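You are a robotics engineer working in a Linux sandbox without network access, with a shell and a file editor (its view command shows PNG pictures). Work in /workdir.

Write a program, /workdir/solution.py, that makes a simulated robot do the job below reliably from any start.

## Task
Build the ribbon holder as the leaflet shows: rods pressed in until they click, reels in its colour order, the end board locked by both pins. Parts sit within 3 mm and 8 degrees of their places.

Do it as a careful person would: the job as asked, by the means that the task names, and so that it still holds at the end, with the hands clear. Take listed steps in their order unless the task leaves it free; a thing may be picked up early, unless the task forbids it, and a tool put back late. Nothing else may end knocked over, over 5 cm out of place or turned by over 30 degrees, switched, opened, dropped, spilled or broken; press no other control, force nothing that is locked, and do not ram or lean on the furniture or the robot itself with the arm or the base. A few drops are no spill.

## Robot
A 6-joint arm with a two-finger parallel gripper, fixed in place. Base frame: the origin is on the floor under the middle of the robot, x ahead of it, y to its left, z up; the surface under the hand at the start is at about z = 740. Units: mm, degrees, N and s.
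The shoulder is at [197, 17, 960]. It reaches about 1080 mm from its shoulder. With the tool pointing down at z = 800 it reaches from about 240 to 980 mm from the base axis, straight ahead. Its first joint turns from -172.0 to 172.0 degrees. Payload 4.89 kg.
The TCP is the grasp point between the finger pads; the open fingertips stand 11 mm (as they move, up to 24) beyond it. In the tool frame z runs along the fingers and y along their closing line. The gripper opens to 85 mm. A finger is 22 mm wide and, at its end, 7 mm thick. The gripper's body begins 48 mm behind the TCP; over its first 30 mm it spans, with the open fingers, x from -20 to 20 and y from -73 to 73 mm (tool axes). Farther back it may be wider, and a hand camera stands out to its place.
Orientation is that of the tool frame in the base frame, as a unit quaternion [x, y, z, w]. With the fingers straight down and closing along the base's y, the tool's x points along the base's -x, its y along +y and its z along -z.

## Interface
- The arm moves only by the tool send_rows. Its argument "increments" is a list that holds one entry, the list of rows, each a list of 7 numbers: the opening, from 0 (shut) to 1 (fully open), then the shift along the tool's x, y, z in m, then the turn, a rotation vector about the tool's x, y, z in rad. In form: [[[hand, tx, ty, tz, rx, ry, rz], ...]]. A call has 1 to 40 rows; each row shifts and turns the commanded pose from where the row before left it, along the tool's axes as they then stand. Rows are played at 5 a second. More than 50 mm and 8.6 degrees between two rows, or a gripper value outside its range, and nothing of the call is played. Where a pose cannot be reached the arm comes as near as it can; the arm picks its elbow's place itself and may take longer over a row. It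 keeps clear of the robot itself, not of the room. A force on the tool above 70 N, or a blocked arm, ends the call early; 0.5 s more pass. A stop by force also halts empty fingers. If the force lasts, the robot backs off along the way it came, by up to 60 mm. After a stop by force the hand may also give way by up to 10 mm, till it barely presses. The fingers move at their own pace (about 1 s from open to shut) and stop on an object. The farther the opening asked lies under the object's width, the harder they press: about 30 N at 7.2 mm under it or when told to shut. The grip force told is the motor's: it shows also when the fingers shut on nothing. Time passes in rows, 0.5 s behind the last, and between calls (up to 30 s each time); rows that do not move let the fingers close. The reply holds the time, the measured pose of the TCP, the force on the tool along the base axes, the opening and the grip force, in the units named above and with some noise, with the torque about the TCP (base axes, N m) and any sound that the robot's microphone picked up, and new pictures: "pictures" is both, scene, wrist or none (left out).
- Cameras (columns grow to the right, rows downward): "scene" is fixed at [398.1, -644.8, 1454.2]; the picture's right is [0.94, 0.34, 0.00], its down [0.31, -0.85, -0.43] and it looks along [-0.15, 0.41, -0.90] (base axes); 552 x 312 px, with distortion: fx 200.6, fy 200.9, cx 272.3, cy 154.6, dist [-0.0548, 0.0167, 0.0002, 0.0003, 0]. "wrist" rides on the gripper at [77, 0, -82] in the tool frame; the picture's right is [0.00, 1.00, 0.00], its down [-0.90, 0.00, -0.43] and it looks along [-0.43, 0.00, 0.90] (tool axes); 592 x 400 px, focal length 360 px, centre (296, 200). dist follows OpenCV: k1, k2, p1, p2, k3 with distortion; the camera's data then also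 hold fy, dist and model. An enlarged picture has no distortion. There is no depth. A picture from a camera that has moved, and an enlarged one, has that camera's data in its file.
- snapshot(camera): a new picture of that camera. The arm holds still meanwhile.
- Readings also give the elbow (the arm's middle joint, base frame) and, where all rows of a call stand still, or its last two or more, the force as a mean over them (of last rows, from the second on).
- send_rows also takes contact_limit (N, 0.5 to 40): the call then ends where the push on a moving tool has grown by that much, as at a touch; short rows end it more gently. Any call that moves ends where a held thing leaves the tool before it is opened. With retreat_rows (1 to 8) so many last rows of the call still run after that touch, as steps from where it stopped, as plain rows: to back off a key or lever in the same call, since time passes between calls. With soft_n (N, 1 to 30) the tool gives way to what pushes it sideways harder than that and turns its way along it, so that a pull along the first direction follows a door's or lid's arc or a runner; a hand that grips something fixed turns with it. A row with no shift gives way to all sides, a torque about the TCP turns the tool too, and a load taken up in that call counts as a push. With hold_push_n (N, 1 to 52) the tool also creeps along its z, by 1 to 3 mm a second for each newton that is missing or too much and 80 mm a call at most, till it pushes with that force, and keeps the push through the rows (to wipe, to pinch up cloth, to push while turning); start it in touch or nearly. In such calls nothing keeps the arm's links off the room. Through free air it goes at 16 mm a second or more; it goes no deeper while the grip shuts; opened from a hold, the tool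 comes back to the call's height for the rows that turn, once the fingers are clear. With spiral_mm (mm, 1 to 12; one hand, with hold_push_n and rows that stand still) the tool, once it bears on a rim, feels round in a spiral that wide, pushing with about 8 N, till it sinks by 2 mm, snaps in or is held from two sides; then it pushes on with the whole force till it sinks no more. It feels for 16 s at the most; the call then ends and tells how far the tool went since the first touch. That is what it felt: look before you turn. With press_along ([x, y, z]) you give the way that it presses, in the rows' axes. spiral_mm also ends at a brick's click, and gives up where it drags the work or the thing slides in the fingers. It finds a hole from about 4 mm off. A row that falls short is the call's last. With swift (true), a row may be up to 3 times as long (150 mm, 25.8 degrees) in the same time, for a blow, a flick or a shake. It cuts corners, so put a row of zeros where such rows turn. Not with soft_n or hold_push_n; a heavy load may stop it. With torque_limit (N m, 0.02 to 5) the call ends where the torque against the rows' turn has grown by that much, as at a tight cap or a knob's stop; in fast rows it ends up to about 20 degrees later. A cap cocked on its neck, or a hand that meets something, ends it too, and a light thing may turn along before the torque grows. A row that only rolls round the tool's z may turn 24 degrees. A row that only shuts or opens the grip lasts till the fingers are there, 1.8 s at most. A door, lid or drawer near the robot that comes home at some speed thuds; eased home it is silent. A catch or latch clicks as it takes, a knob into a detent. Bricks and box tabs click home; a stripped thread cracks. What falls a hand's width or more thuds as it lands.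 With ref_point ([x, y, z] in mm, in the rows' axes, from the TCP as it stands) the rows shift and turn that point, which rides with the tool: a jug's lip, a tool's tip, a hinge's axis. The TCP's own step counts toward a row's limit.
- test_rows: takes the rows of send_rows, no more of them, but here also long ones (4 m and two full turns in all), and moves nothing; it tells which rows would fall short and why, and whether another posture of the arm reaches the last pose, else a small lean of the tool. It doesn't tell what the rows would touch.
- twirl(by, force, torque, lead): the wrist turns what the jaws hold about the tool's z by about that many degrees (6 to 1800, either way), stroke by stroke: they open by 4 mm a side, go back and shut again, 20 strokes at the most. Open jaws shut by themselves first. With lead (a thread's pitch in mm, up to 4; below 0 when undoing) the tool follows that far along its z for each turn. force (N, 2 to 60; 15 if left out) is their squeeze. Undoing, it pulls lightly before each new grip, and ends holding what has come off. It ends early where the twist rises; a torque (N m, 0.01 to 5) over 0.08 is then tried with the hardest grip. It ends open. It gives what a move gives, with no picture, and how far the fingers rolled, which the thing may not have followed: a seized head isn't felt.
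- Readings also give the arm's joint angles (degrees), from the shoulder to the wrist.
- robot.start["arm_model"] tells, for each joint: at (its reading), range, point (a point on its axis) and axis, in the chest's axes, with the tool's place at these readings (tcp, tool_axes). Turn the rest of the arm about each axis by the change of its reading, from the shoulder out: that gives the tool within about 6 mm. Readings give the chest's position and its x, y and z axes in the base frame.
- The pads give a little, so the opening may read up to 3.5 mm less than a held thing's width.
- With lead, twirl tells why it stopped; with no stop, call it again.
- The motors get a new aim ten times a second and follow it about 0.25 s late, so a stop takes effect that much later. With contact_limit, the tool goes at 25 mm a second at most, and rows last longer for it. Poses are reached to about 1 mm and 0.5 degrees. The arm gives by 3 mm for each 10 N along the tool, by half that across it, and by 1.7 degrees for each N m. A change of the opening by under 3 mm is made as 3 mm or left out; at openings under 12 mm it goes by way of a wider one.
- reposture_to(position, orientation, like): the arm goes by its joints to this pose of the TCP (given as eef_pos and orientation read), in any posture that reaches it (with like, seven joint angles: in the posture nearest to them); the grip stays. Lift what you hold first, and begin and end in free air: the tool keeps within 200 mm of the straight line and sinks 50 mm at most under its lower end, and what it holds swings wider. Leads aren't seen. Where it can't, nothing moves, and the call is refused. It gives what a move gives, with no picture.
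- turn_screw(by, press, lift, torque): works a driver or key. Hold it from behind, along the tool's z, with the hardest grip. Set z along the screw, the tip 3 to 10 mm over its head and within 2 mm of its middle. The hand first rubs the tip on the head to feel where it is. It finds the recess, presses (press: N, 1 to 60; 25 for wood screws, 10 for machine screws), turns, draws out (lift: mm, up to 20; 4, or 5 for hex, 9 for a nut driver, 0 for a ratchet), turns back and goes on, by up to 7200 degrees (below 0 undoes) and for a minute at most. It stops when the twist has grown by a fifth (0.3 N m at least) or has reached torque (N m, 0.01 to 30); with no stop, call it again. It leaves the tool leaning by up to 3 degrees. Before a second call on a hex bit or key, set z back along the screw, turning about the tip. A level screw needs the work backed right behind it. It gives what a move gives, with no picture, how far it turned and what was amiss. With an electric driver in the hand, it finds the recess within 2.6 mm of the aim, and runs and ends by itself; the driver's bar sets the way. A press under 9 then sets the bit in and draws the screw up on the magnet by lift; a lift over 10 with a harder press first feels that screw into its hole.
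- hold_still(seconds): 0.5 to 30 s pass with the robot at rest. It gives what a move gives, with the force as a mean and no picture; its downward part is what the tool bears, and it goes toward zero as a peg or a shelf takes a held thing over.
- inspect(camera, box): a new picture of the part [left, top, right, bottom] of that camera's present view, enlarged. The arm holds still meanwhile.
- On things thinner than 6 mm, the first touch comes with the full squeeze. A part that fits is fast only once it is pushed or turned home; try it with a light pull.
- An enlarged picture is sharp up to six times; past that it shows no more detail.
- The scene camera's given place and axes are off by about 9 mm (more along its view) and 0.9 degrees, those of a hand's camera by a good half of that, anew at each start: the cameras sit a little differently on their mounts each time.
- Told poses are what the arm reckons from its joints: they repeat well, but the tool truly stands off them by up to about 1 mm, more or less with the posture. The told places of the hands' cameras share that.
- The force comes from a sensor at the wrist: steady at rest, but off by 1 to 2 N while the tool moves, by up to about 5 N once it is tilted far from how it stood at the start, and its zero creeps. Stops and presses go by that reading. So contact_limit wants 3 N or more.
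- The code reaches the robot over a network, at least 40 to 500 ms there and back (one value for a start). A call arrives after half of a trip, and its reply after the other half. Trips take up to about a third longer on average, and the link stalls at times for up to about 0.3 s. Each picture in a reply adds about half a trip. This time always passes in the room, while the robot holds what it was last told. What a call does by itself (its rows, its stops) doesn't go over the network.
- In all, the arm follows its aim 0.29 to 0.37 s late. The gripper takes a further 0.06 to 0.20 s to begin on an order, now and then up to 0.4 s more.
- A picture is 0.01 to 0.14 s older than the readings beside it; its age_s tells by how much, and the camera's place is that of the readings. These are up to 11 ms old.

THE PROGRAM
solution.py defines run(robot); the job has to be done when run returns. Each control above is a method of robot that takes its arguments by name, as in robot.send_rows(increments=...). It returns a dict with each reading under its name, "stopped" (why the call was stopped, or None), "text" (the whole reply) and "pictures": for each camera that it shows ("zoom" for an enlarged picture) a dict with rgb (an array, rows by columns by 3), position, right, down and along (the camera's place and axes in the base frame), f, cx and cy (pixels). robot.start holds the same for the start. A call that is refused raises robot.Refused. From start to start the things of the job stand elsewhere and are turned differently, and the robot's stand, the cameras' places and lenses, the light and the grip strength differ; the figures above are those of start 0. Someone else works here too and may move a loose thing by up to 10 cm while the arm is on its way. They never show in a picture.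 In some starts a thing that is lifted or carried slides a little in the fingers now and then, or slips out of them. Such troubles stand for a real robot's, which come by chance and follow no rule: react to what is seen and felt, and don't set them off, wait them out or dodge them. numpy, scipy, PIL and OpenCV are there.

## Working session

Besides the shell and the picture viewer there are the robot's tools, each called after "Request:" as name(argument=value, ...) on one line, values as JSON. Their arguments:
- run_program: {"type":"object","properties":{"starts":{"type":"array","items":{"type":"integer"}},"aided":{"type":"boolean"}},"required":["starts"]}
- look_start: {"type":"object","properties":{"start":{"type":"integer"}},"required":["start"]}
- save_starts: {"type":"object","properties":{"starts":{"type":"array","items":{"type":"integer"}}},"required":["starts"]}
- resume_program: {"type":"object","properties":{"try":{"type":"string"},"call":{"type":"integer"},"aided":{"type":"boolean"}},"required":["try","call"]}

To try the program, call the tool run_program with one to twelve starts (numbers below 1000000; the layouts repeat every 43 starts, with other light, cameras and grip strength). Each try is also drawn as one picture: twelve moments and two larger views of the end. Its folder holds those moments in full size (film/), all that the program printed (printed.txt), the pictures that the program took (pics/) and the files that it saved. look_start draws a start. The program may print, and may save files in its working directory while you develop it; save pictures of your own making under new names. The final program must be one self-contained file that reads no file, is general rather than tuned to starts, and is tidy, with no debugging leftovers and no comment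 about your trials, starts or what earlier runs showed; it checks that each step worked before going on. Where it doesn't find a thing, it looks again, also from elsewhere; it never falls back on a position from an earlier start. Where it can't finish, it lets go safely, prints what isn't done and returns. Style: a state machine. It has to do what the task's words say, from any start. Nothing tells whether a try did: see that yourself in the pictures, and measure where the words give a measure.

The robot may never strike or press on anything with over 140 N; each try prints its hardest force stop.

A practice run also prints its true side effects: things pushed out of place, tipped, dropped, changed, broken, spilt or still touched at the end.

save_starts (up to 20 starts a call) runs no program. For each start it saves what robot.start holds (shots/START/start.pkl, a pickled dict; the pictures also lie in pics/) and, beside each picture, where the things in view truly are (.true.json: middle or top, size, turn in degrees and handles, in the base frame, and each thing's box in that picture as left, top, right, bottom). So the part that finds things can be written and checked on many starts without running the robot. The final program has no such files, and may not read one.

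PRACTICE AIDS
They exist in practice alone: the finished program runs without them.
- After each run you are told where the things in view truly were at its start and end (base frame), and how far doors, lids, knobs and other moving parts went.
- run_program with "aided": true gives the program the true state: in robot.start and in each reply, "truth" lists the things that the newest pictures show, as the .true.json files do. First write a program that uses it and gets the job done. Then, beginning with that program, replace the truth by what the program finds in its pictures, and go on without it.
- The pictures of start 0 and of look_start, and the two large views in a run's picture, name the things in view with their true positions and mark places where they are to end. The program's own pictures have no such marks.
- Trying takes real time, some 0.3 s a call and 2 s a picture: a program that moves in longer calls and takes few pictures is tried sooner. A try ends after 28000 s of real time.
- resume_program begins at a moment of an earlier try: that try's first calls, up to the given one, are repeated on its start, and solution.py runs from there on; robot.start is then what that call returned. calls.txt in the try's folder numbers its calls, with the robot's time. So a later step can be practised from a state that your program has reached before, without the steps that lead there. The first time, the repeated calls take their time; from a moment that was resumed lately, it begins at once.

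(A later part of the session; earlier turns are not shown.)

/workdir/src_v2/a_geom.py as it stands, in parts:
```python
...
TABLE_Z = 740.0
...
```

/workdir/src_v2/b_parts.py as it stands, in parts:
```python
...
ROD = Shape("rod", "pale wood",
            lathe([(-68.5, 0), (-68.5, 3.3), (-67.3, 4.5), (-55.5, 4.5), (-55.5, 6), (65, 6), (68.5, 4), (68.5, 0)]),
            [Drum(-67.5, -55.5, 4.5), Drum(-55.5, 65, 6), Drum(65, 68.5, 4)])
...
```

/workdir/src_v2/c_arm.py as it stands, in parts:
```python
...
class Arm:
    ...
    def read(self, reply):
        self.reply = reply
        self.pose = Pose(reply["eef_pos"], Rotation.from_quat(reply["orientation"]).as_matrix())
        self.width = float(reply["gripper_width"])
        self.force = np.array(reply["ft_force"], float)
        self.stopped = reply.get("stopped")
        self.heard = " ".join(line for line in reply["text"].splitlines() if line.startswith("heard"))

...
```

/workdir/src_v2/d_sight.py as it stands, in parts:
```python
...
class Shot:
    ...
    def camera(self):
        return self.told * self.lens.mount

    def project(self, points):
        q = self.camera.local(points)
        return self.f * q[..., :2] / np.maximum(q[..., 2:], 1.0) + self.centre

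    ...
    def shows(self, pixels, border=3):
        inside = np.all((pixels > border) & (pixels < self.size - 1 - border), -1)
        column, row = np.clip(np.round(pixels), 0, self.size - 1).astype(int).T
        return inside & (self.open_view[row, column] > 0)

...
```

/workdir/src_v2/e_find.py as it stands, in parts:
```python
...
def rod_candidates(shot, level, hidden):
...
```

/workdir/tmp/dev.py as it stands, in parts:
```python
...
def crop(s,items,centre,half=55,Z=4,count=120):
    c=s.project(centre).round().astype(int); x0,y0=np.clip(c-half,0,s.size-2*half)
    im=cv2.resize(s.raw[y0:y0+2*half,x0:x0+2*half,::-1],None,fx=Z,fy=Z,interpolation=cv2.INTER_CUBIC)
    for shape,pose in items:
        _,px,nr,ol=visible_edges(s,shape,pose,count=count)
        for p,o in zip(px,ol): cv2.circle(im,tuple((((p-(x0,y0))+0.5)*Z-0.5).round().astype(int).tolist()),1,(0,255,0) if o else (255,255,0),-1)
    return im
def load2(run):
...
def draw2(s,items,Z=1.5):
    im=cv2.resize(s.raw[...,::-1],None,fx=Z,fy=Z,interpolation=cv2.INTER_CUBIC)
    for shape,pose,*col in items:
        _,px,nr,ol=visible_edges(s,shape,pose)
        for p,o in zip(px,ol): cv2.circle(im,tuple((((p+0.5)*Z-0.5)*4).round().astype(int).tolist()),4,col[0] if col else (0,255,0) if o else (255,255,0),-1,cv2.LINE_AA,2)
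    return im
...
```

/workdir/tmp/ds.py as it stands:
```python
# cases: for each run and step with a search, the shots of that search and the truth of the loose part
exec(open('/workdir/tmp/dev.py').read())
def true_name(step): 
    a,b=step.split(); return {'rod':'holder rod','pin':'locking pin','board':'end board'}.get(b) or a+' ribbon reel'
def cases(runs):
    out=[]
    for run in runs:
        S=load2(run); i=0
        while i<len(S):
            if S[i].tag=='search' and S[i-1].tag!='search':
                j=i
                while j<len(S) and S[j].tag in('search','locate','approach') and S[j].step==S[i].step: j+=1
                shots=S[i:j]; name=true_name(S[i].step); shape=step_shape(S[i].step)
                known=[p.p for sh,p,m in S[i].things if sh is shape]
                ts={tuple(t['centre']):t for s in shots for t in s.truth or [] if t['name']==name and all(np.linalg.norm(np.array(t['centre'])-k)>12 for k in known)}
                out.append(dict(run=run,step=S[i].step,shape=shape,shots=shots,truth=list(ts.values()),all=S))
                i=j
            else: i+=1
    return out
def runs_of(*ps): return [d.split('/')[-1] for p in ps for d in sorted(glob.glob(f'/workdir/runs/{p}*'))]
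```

View /workdir/tmp/o_reel.png

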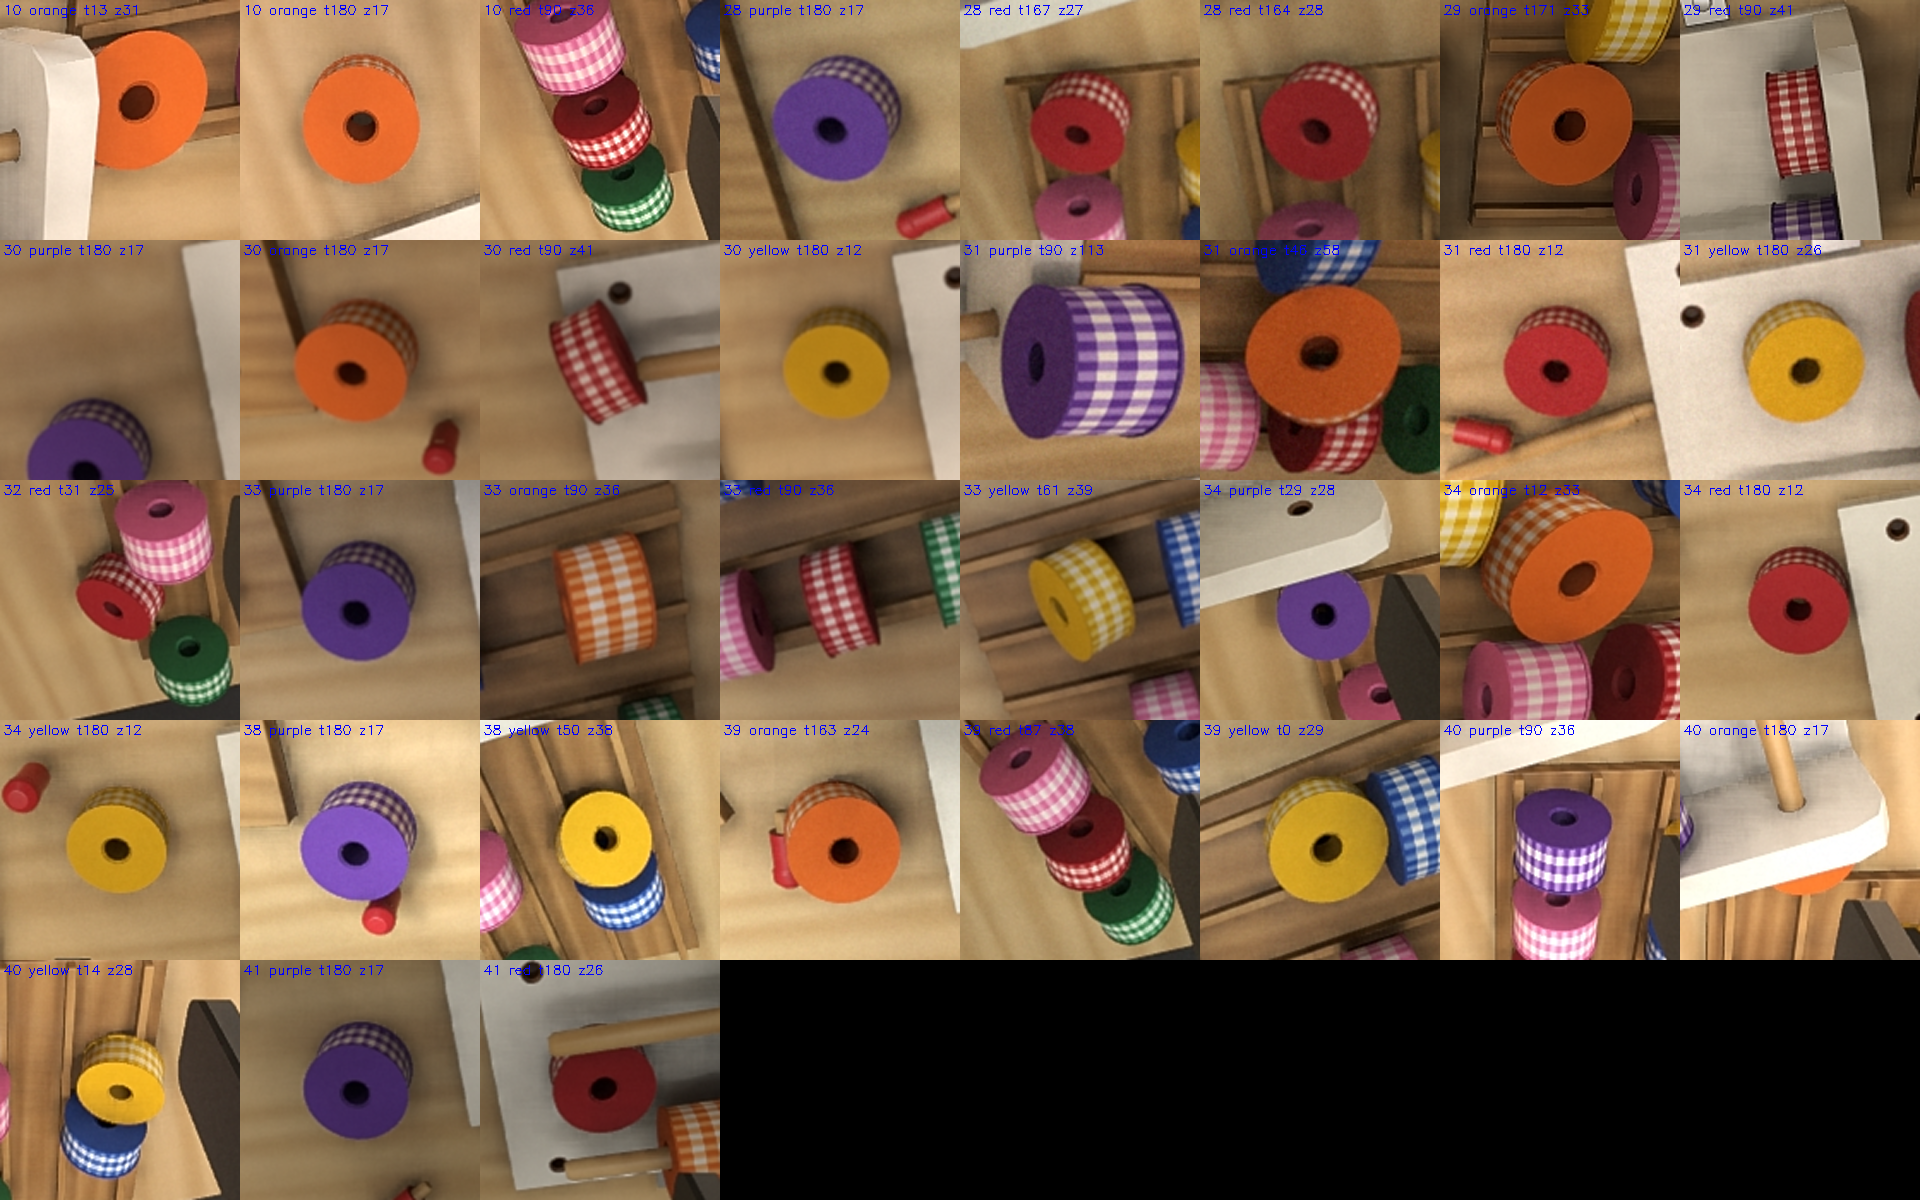

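View /workdir/tmp/o2.png

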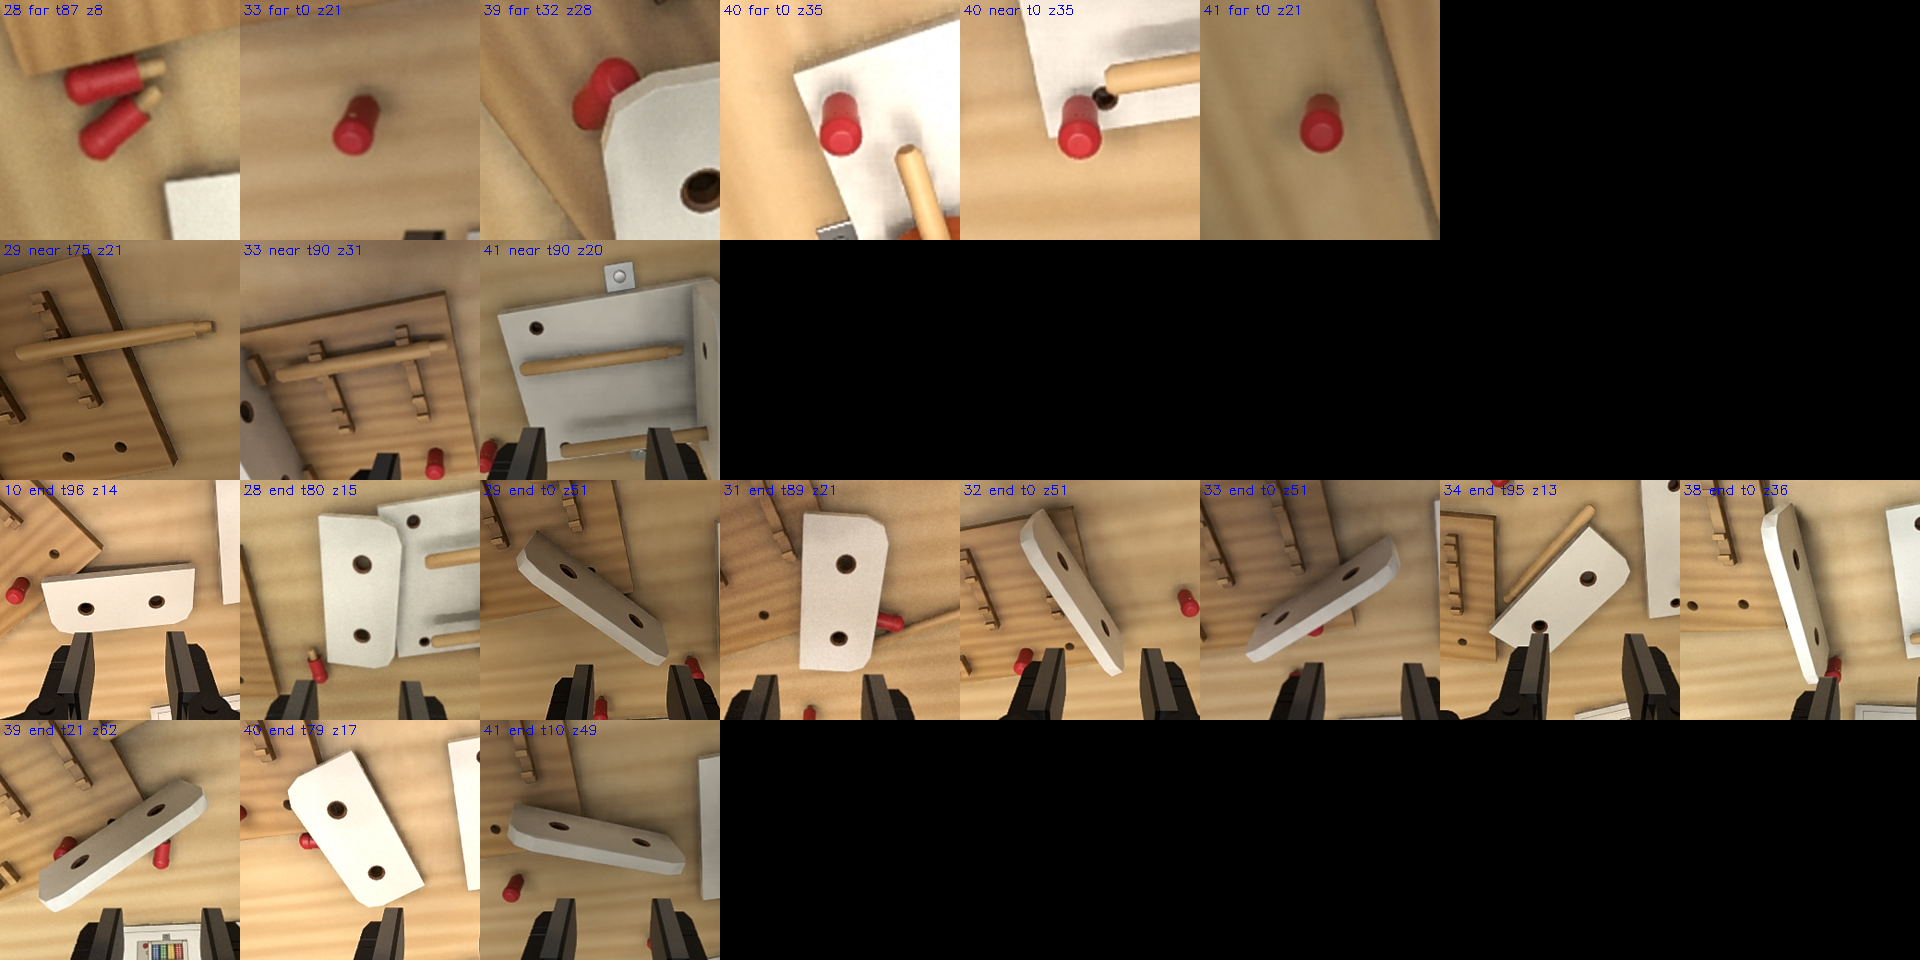

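```bash
cd /workdir; cat > tmp/r1.py <<'E'
exec(open('/workdir/tmp/ds.py').read())
C=[c for c in cases(['023_start31','023_start34','024_start29']) if c['shape'] is ROD]
ims=[]
for c in (C[2],C[-2],C[-1]):
    print(c['run'],c['step'],len(c['shots']),c['truth'])
    t=c['truth'][-1]; p=np.array(t['centre'],float)
    ss=[s for s in c['shots'] if s.shows(s.project(p[None]),30)[0]][:3]
    for s in ss:
        cand=rod_candidates(s,TABLE_Z+26,np.zeros(s.rgb.shape[:2],bool))
        print([(round(a,2),s.project(b.p).round()) for a,b in cand], s.project(p))
        ims.append(draw2(s,[(ROD,b) for a,b in cand],1))
while len(ims)%3: ims.append(ims[0]*0)
cv2.imwrite('tmp/o.png',np.vstack([np.hstack(ims[k:k+3]) for k in range(0,len(ims),3)]))
S=load2('024_start31')
print({(t['name'],tuple(t['size']),t['yaw'],tuple(t['centre']),tuple(t['foot_top_z'])) for s in S[:9] for t in s.truth if 'reel' in t['name']})
E
python3 tmp/r1.py
```

```text
023_start34 far rod 7 [{'name': 'holder rod', 'centre': [225.0, -431.0, 771.0], 'size': [12.0, 12.0, 137.0], 'yaw': -17.0, 'tilt': 90, 'foot_top_z': [765.0, 777.0]}, {'name': 'holder rod', 'centre': [211.0, -481.0, 771.0], 'size': [12.0, 12.0, 137.0], 'yaw': -16.0, 'tilt': 90, 'foot_top_z': [765.0, 777.0]}, {'name': 'holder rod', 'centre': [525.0, -514.0, 760.0], 'size': [12.0, 12.0, 137.0], 'yaw': 90.0, 'tilt': 90, 'foot_top_z': [754.0, 766.0]}]
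[(1.0, array([330., 128.])), (0.99, array([276., 105.]))] [252.5 341.6]
[(0.68, array([301., 164.]))] [302.6 172.2]
[] [323.6 166.6]
023_start34 near rod 31 [{'name': 'holder rod', 'centre': [225.0, -431.0, 771.0], 'size': [12.0, 12.0, 137.0], 'yaw': -17.0, 'tilt': 90, 'foot_top_z': [765.0, 777.0]}, {'name': 'holder rod', 'centre': [358.0, -435.0, 753.0], 'size': [12.0, 12.0, 137.0], 'yaw': 166.0, 'tilt': 82, 'foot_top_z': [738.0, 768.0]}]
[(1.0, array([332., 128.]))] [319.5 237.1]
[(0.93, array([292., 184.])), (0.75, array([284., 114.]))] [486.4 224.7]
[(0.97, array([301., 164.])), (0.77, array([299., 102.]))] [481.  205.3]
024_start29 near rod 5 [{'name': 'holder rod', 'centre': [283.0, 258.0, 761.0], 'size': [12.0, 12.0, 137.0], 'yaw': 146.0, 'tilt': 75, 'foot_top_z': [736.0, 786.0]}]
[(0.93, array([111.,  94.]))] [134.7  90.4]
[(0.93, array([487., 179.])), (0.86, array([184., 115.]))] [467.4 180.6]
[(0.93, array([122.,  94.]))] [136.3  92.4]
{('reel cradle', (240.0, 160.0, 17.0), 169.0, (735.0, -474.0, 748.0), (740.0, 757.0)), ('orange ribbon reel', (54.0, 54.0, 34.0), 71.0, (814.0, -445.0, 776.0), (749.0, 803.0)), ('red ribbon reel', (54.0, 54.0, 25.0), 71.0, (756.0, -523.0, 776.0), (749.0, 803.0)), ('pink ribbon reel', (54.0, 54.0, 34.0), 71.0, (698.0, -511.0, 776.0), (749.0, 803.0)), ('purple ribbon reel', (54.0, 54.0, 34.0), 71.0, (636.0, -499.0, 776.0), (749.0, 803.0)), ('yellow ribbon reel', (54.0, 54.0, 25.0), 71.0, (673.0, -417.0, 776.0), (749.0, 803.0)), ('green ribbon reel', (54.0, 54.0, 25.0), 71.0, (815.0, -535.0, 776.0), (749.0, 803.0)), ('blue ribbon reel', (54.0, 54.0, 25.0), 71.0, (744.0, -431.0, 776.0), (749.0, 803.0))}
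```

View /workdir/tmp/o.png

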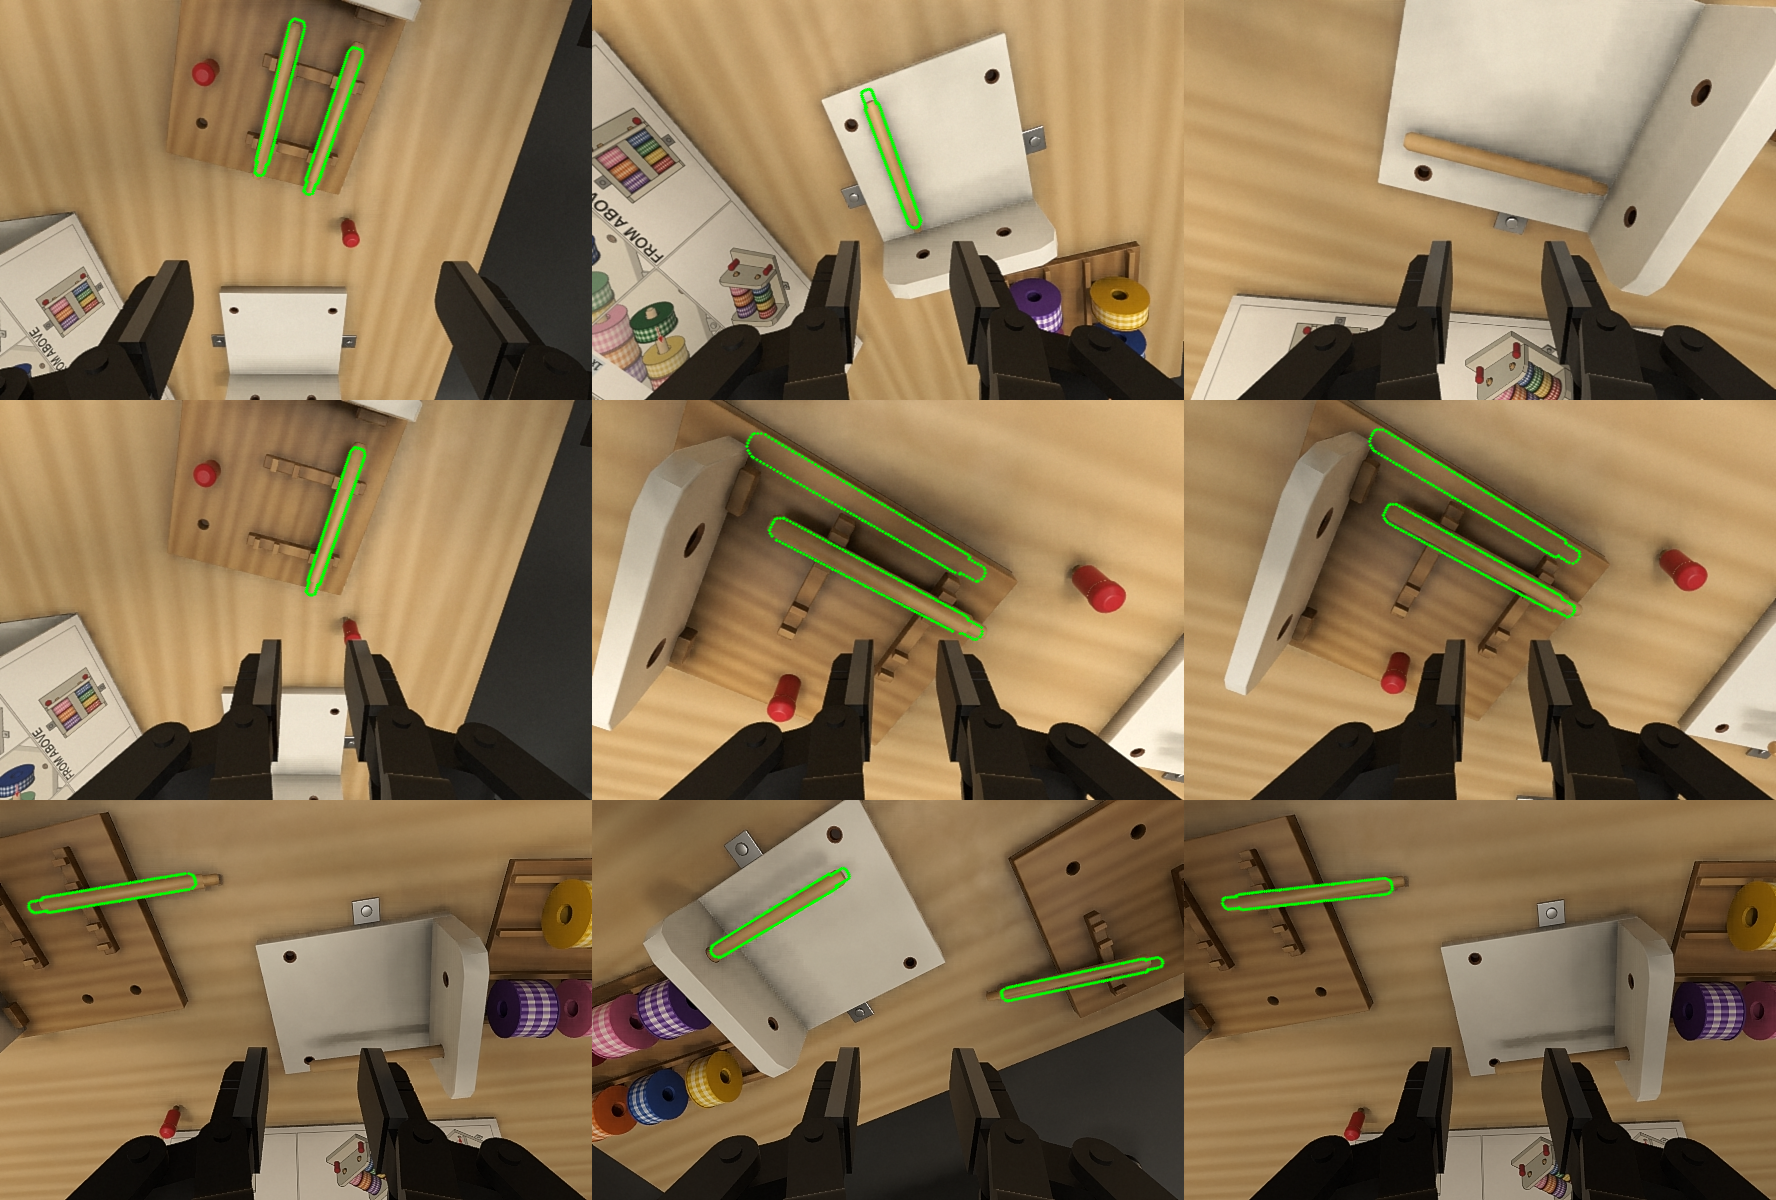

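```bash
cd /workdir; cat > tmp/r2.py <<'E'
exec(open('/workdir/tmp/ds.py').read())
ims=[]
for run,p in (('023_start31',(291,-473,746)),('023_start34',(358,-435,753)),('024_start34',(343,-463,746)),('024_start39',(218,-461,753))):
    S=load2(run); p=np.array(p,float)
    ss=[s for s in S if s.shows(s.project(p[None]),40)[0] and any(np.linalg.norm(t['centre']-p)<5 for t in s.truth)]
    ss=sorted(ss,key=lambda s:np.linalg.norm(s.camera.p-p))[:4]
    for s in ss:
        cand=rod_candidates(s,TABLE_Z+26,np.zeros(s.rgb.shape[:2],bool))
        print([(round(a,2),s.project(b.p).round()) for a,b in cand], s.project(p))
        ims.append(cv2.resize(crop(s,[(ROD,b) for a,b in cand],p,half=110,Z=2,count=40),(400,400)))
    while len(ims)%4: ims.append(ims[0]*0)
cv2.imwrite('tmp/o.png',np.vstack([np.hstack(ims[k:k+4]) for k in range(0,len(ims),4)]))
E
python3 tmp/r2.py
```

```text
[(0.99, array([290., 164.]))] [415.9 267.5]
[(0.85, array([409., 102.])), (0.56, array([ 28., 233.]))] [410.4  96.4]
[(0.78, array([180., 165.]))] [175.3 172.4]
[(0.88, array([419., 152.]))] [413.9 146.4]
[(0.95, array([ 68., 264.])), (0.84, array([445.,  91.])), (0.73, array([193., 133.]))] [429.7  96.5]
[(0.84, array([437., 147.]))] [438.8 150. ]
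[(0.86, array([395., 142.]))] [394.9 144.6]
[(0.9, array([165., 181.]))] [175.2 180. ]
[(0.94, array([351.,  91.]))] [353.   88.1]
[(0.7, array([280., 228.])), (0.56, array([115., 110.]))] [280.8 226.3]
[] [306.3 280.5]
[(0.98, array([301., 128.])), (0.87, array([321., 326.])), (0.65, array([263.,  20.])), (0.65, array([341., 365.]))] [302.1 124.7]
[(0.81, array([463.,  95.])), (0.62, array([ 41., 244.]))] [ 51.1 223.3]
[(0.88, array([298., 174.]))] [488.9 209.2]
[(0.9, array([433.,  78.])), (0.59, array([316., 293.]))] [437.4  88.5]
[(0.88, array([411., 151.])), (0.59, array([314., 361.]))] [414.6 158.6]
```

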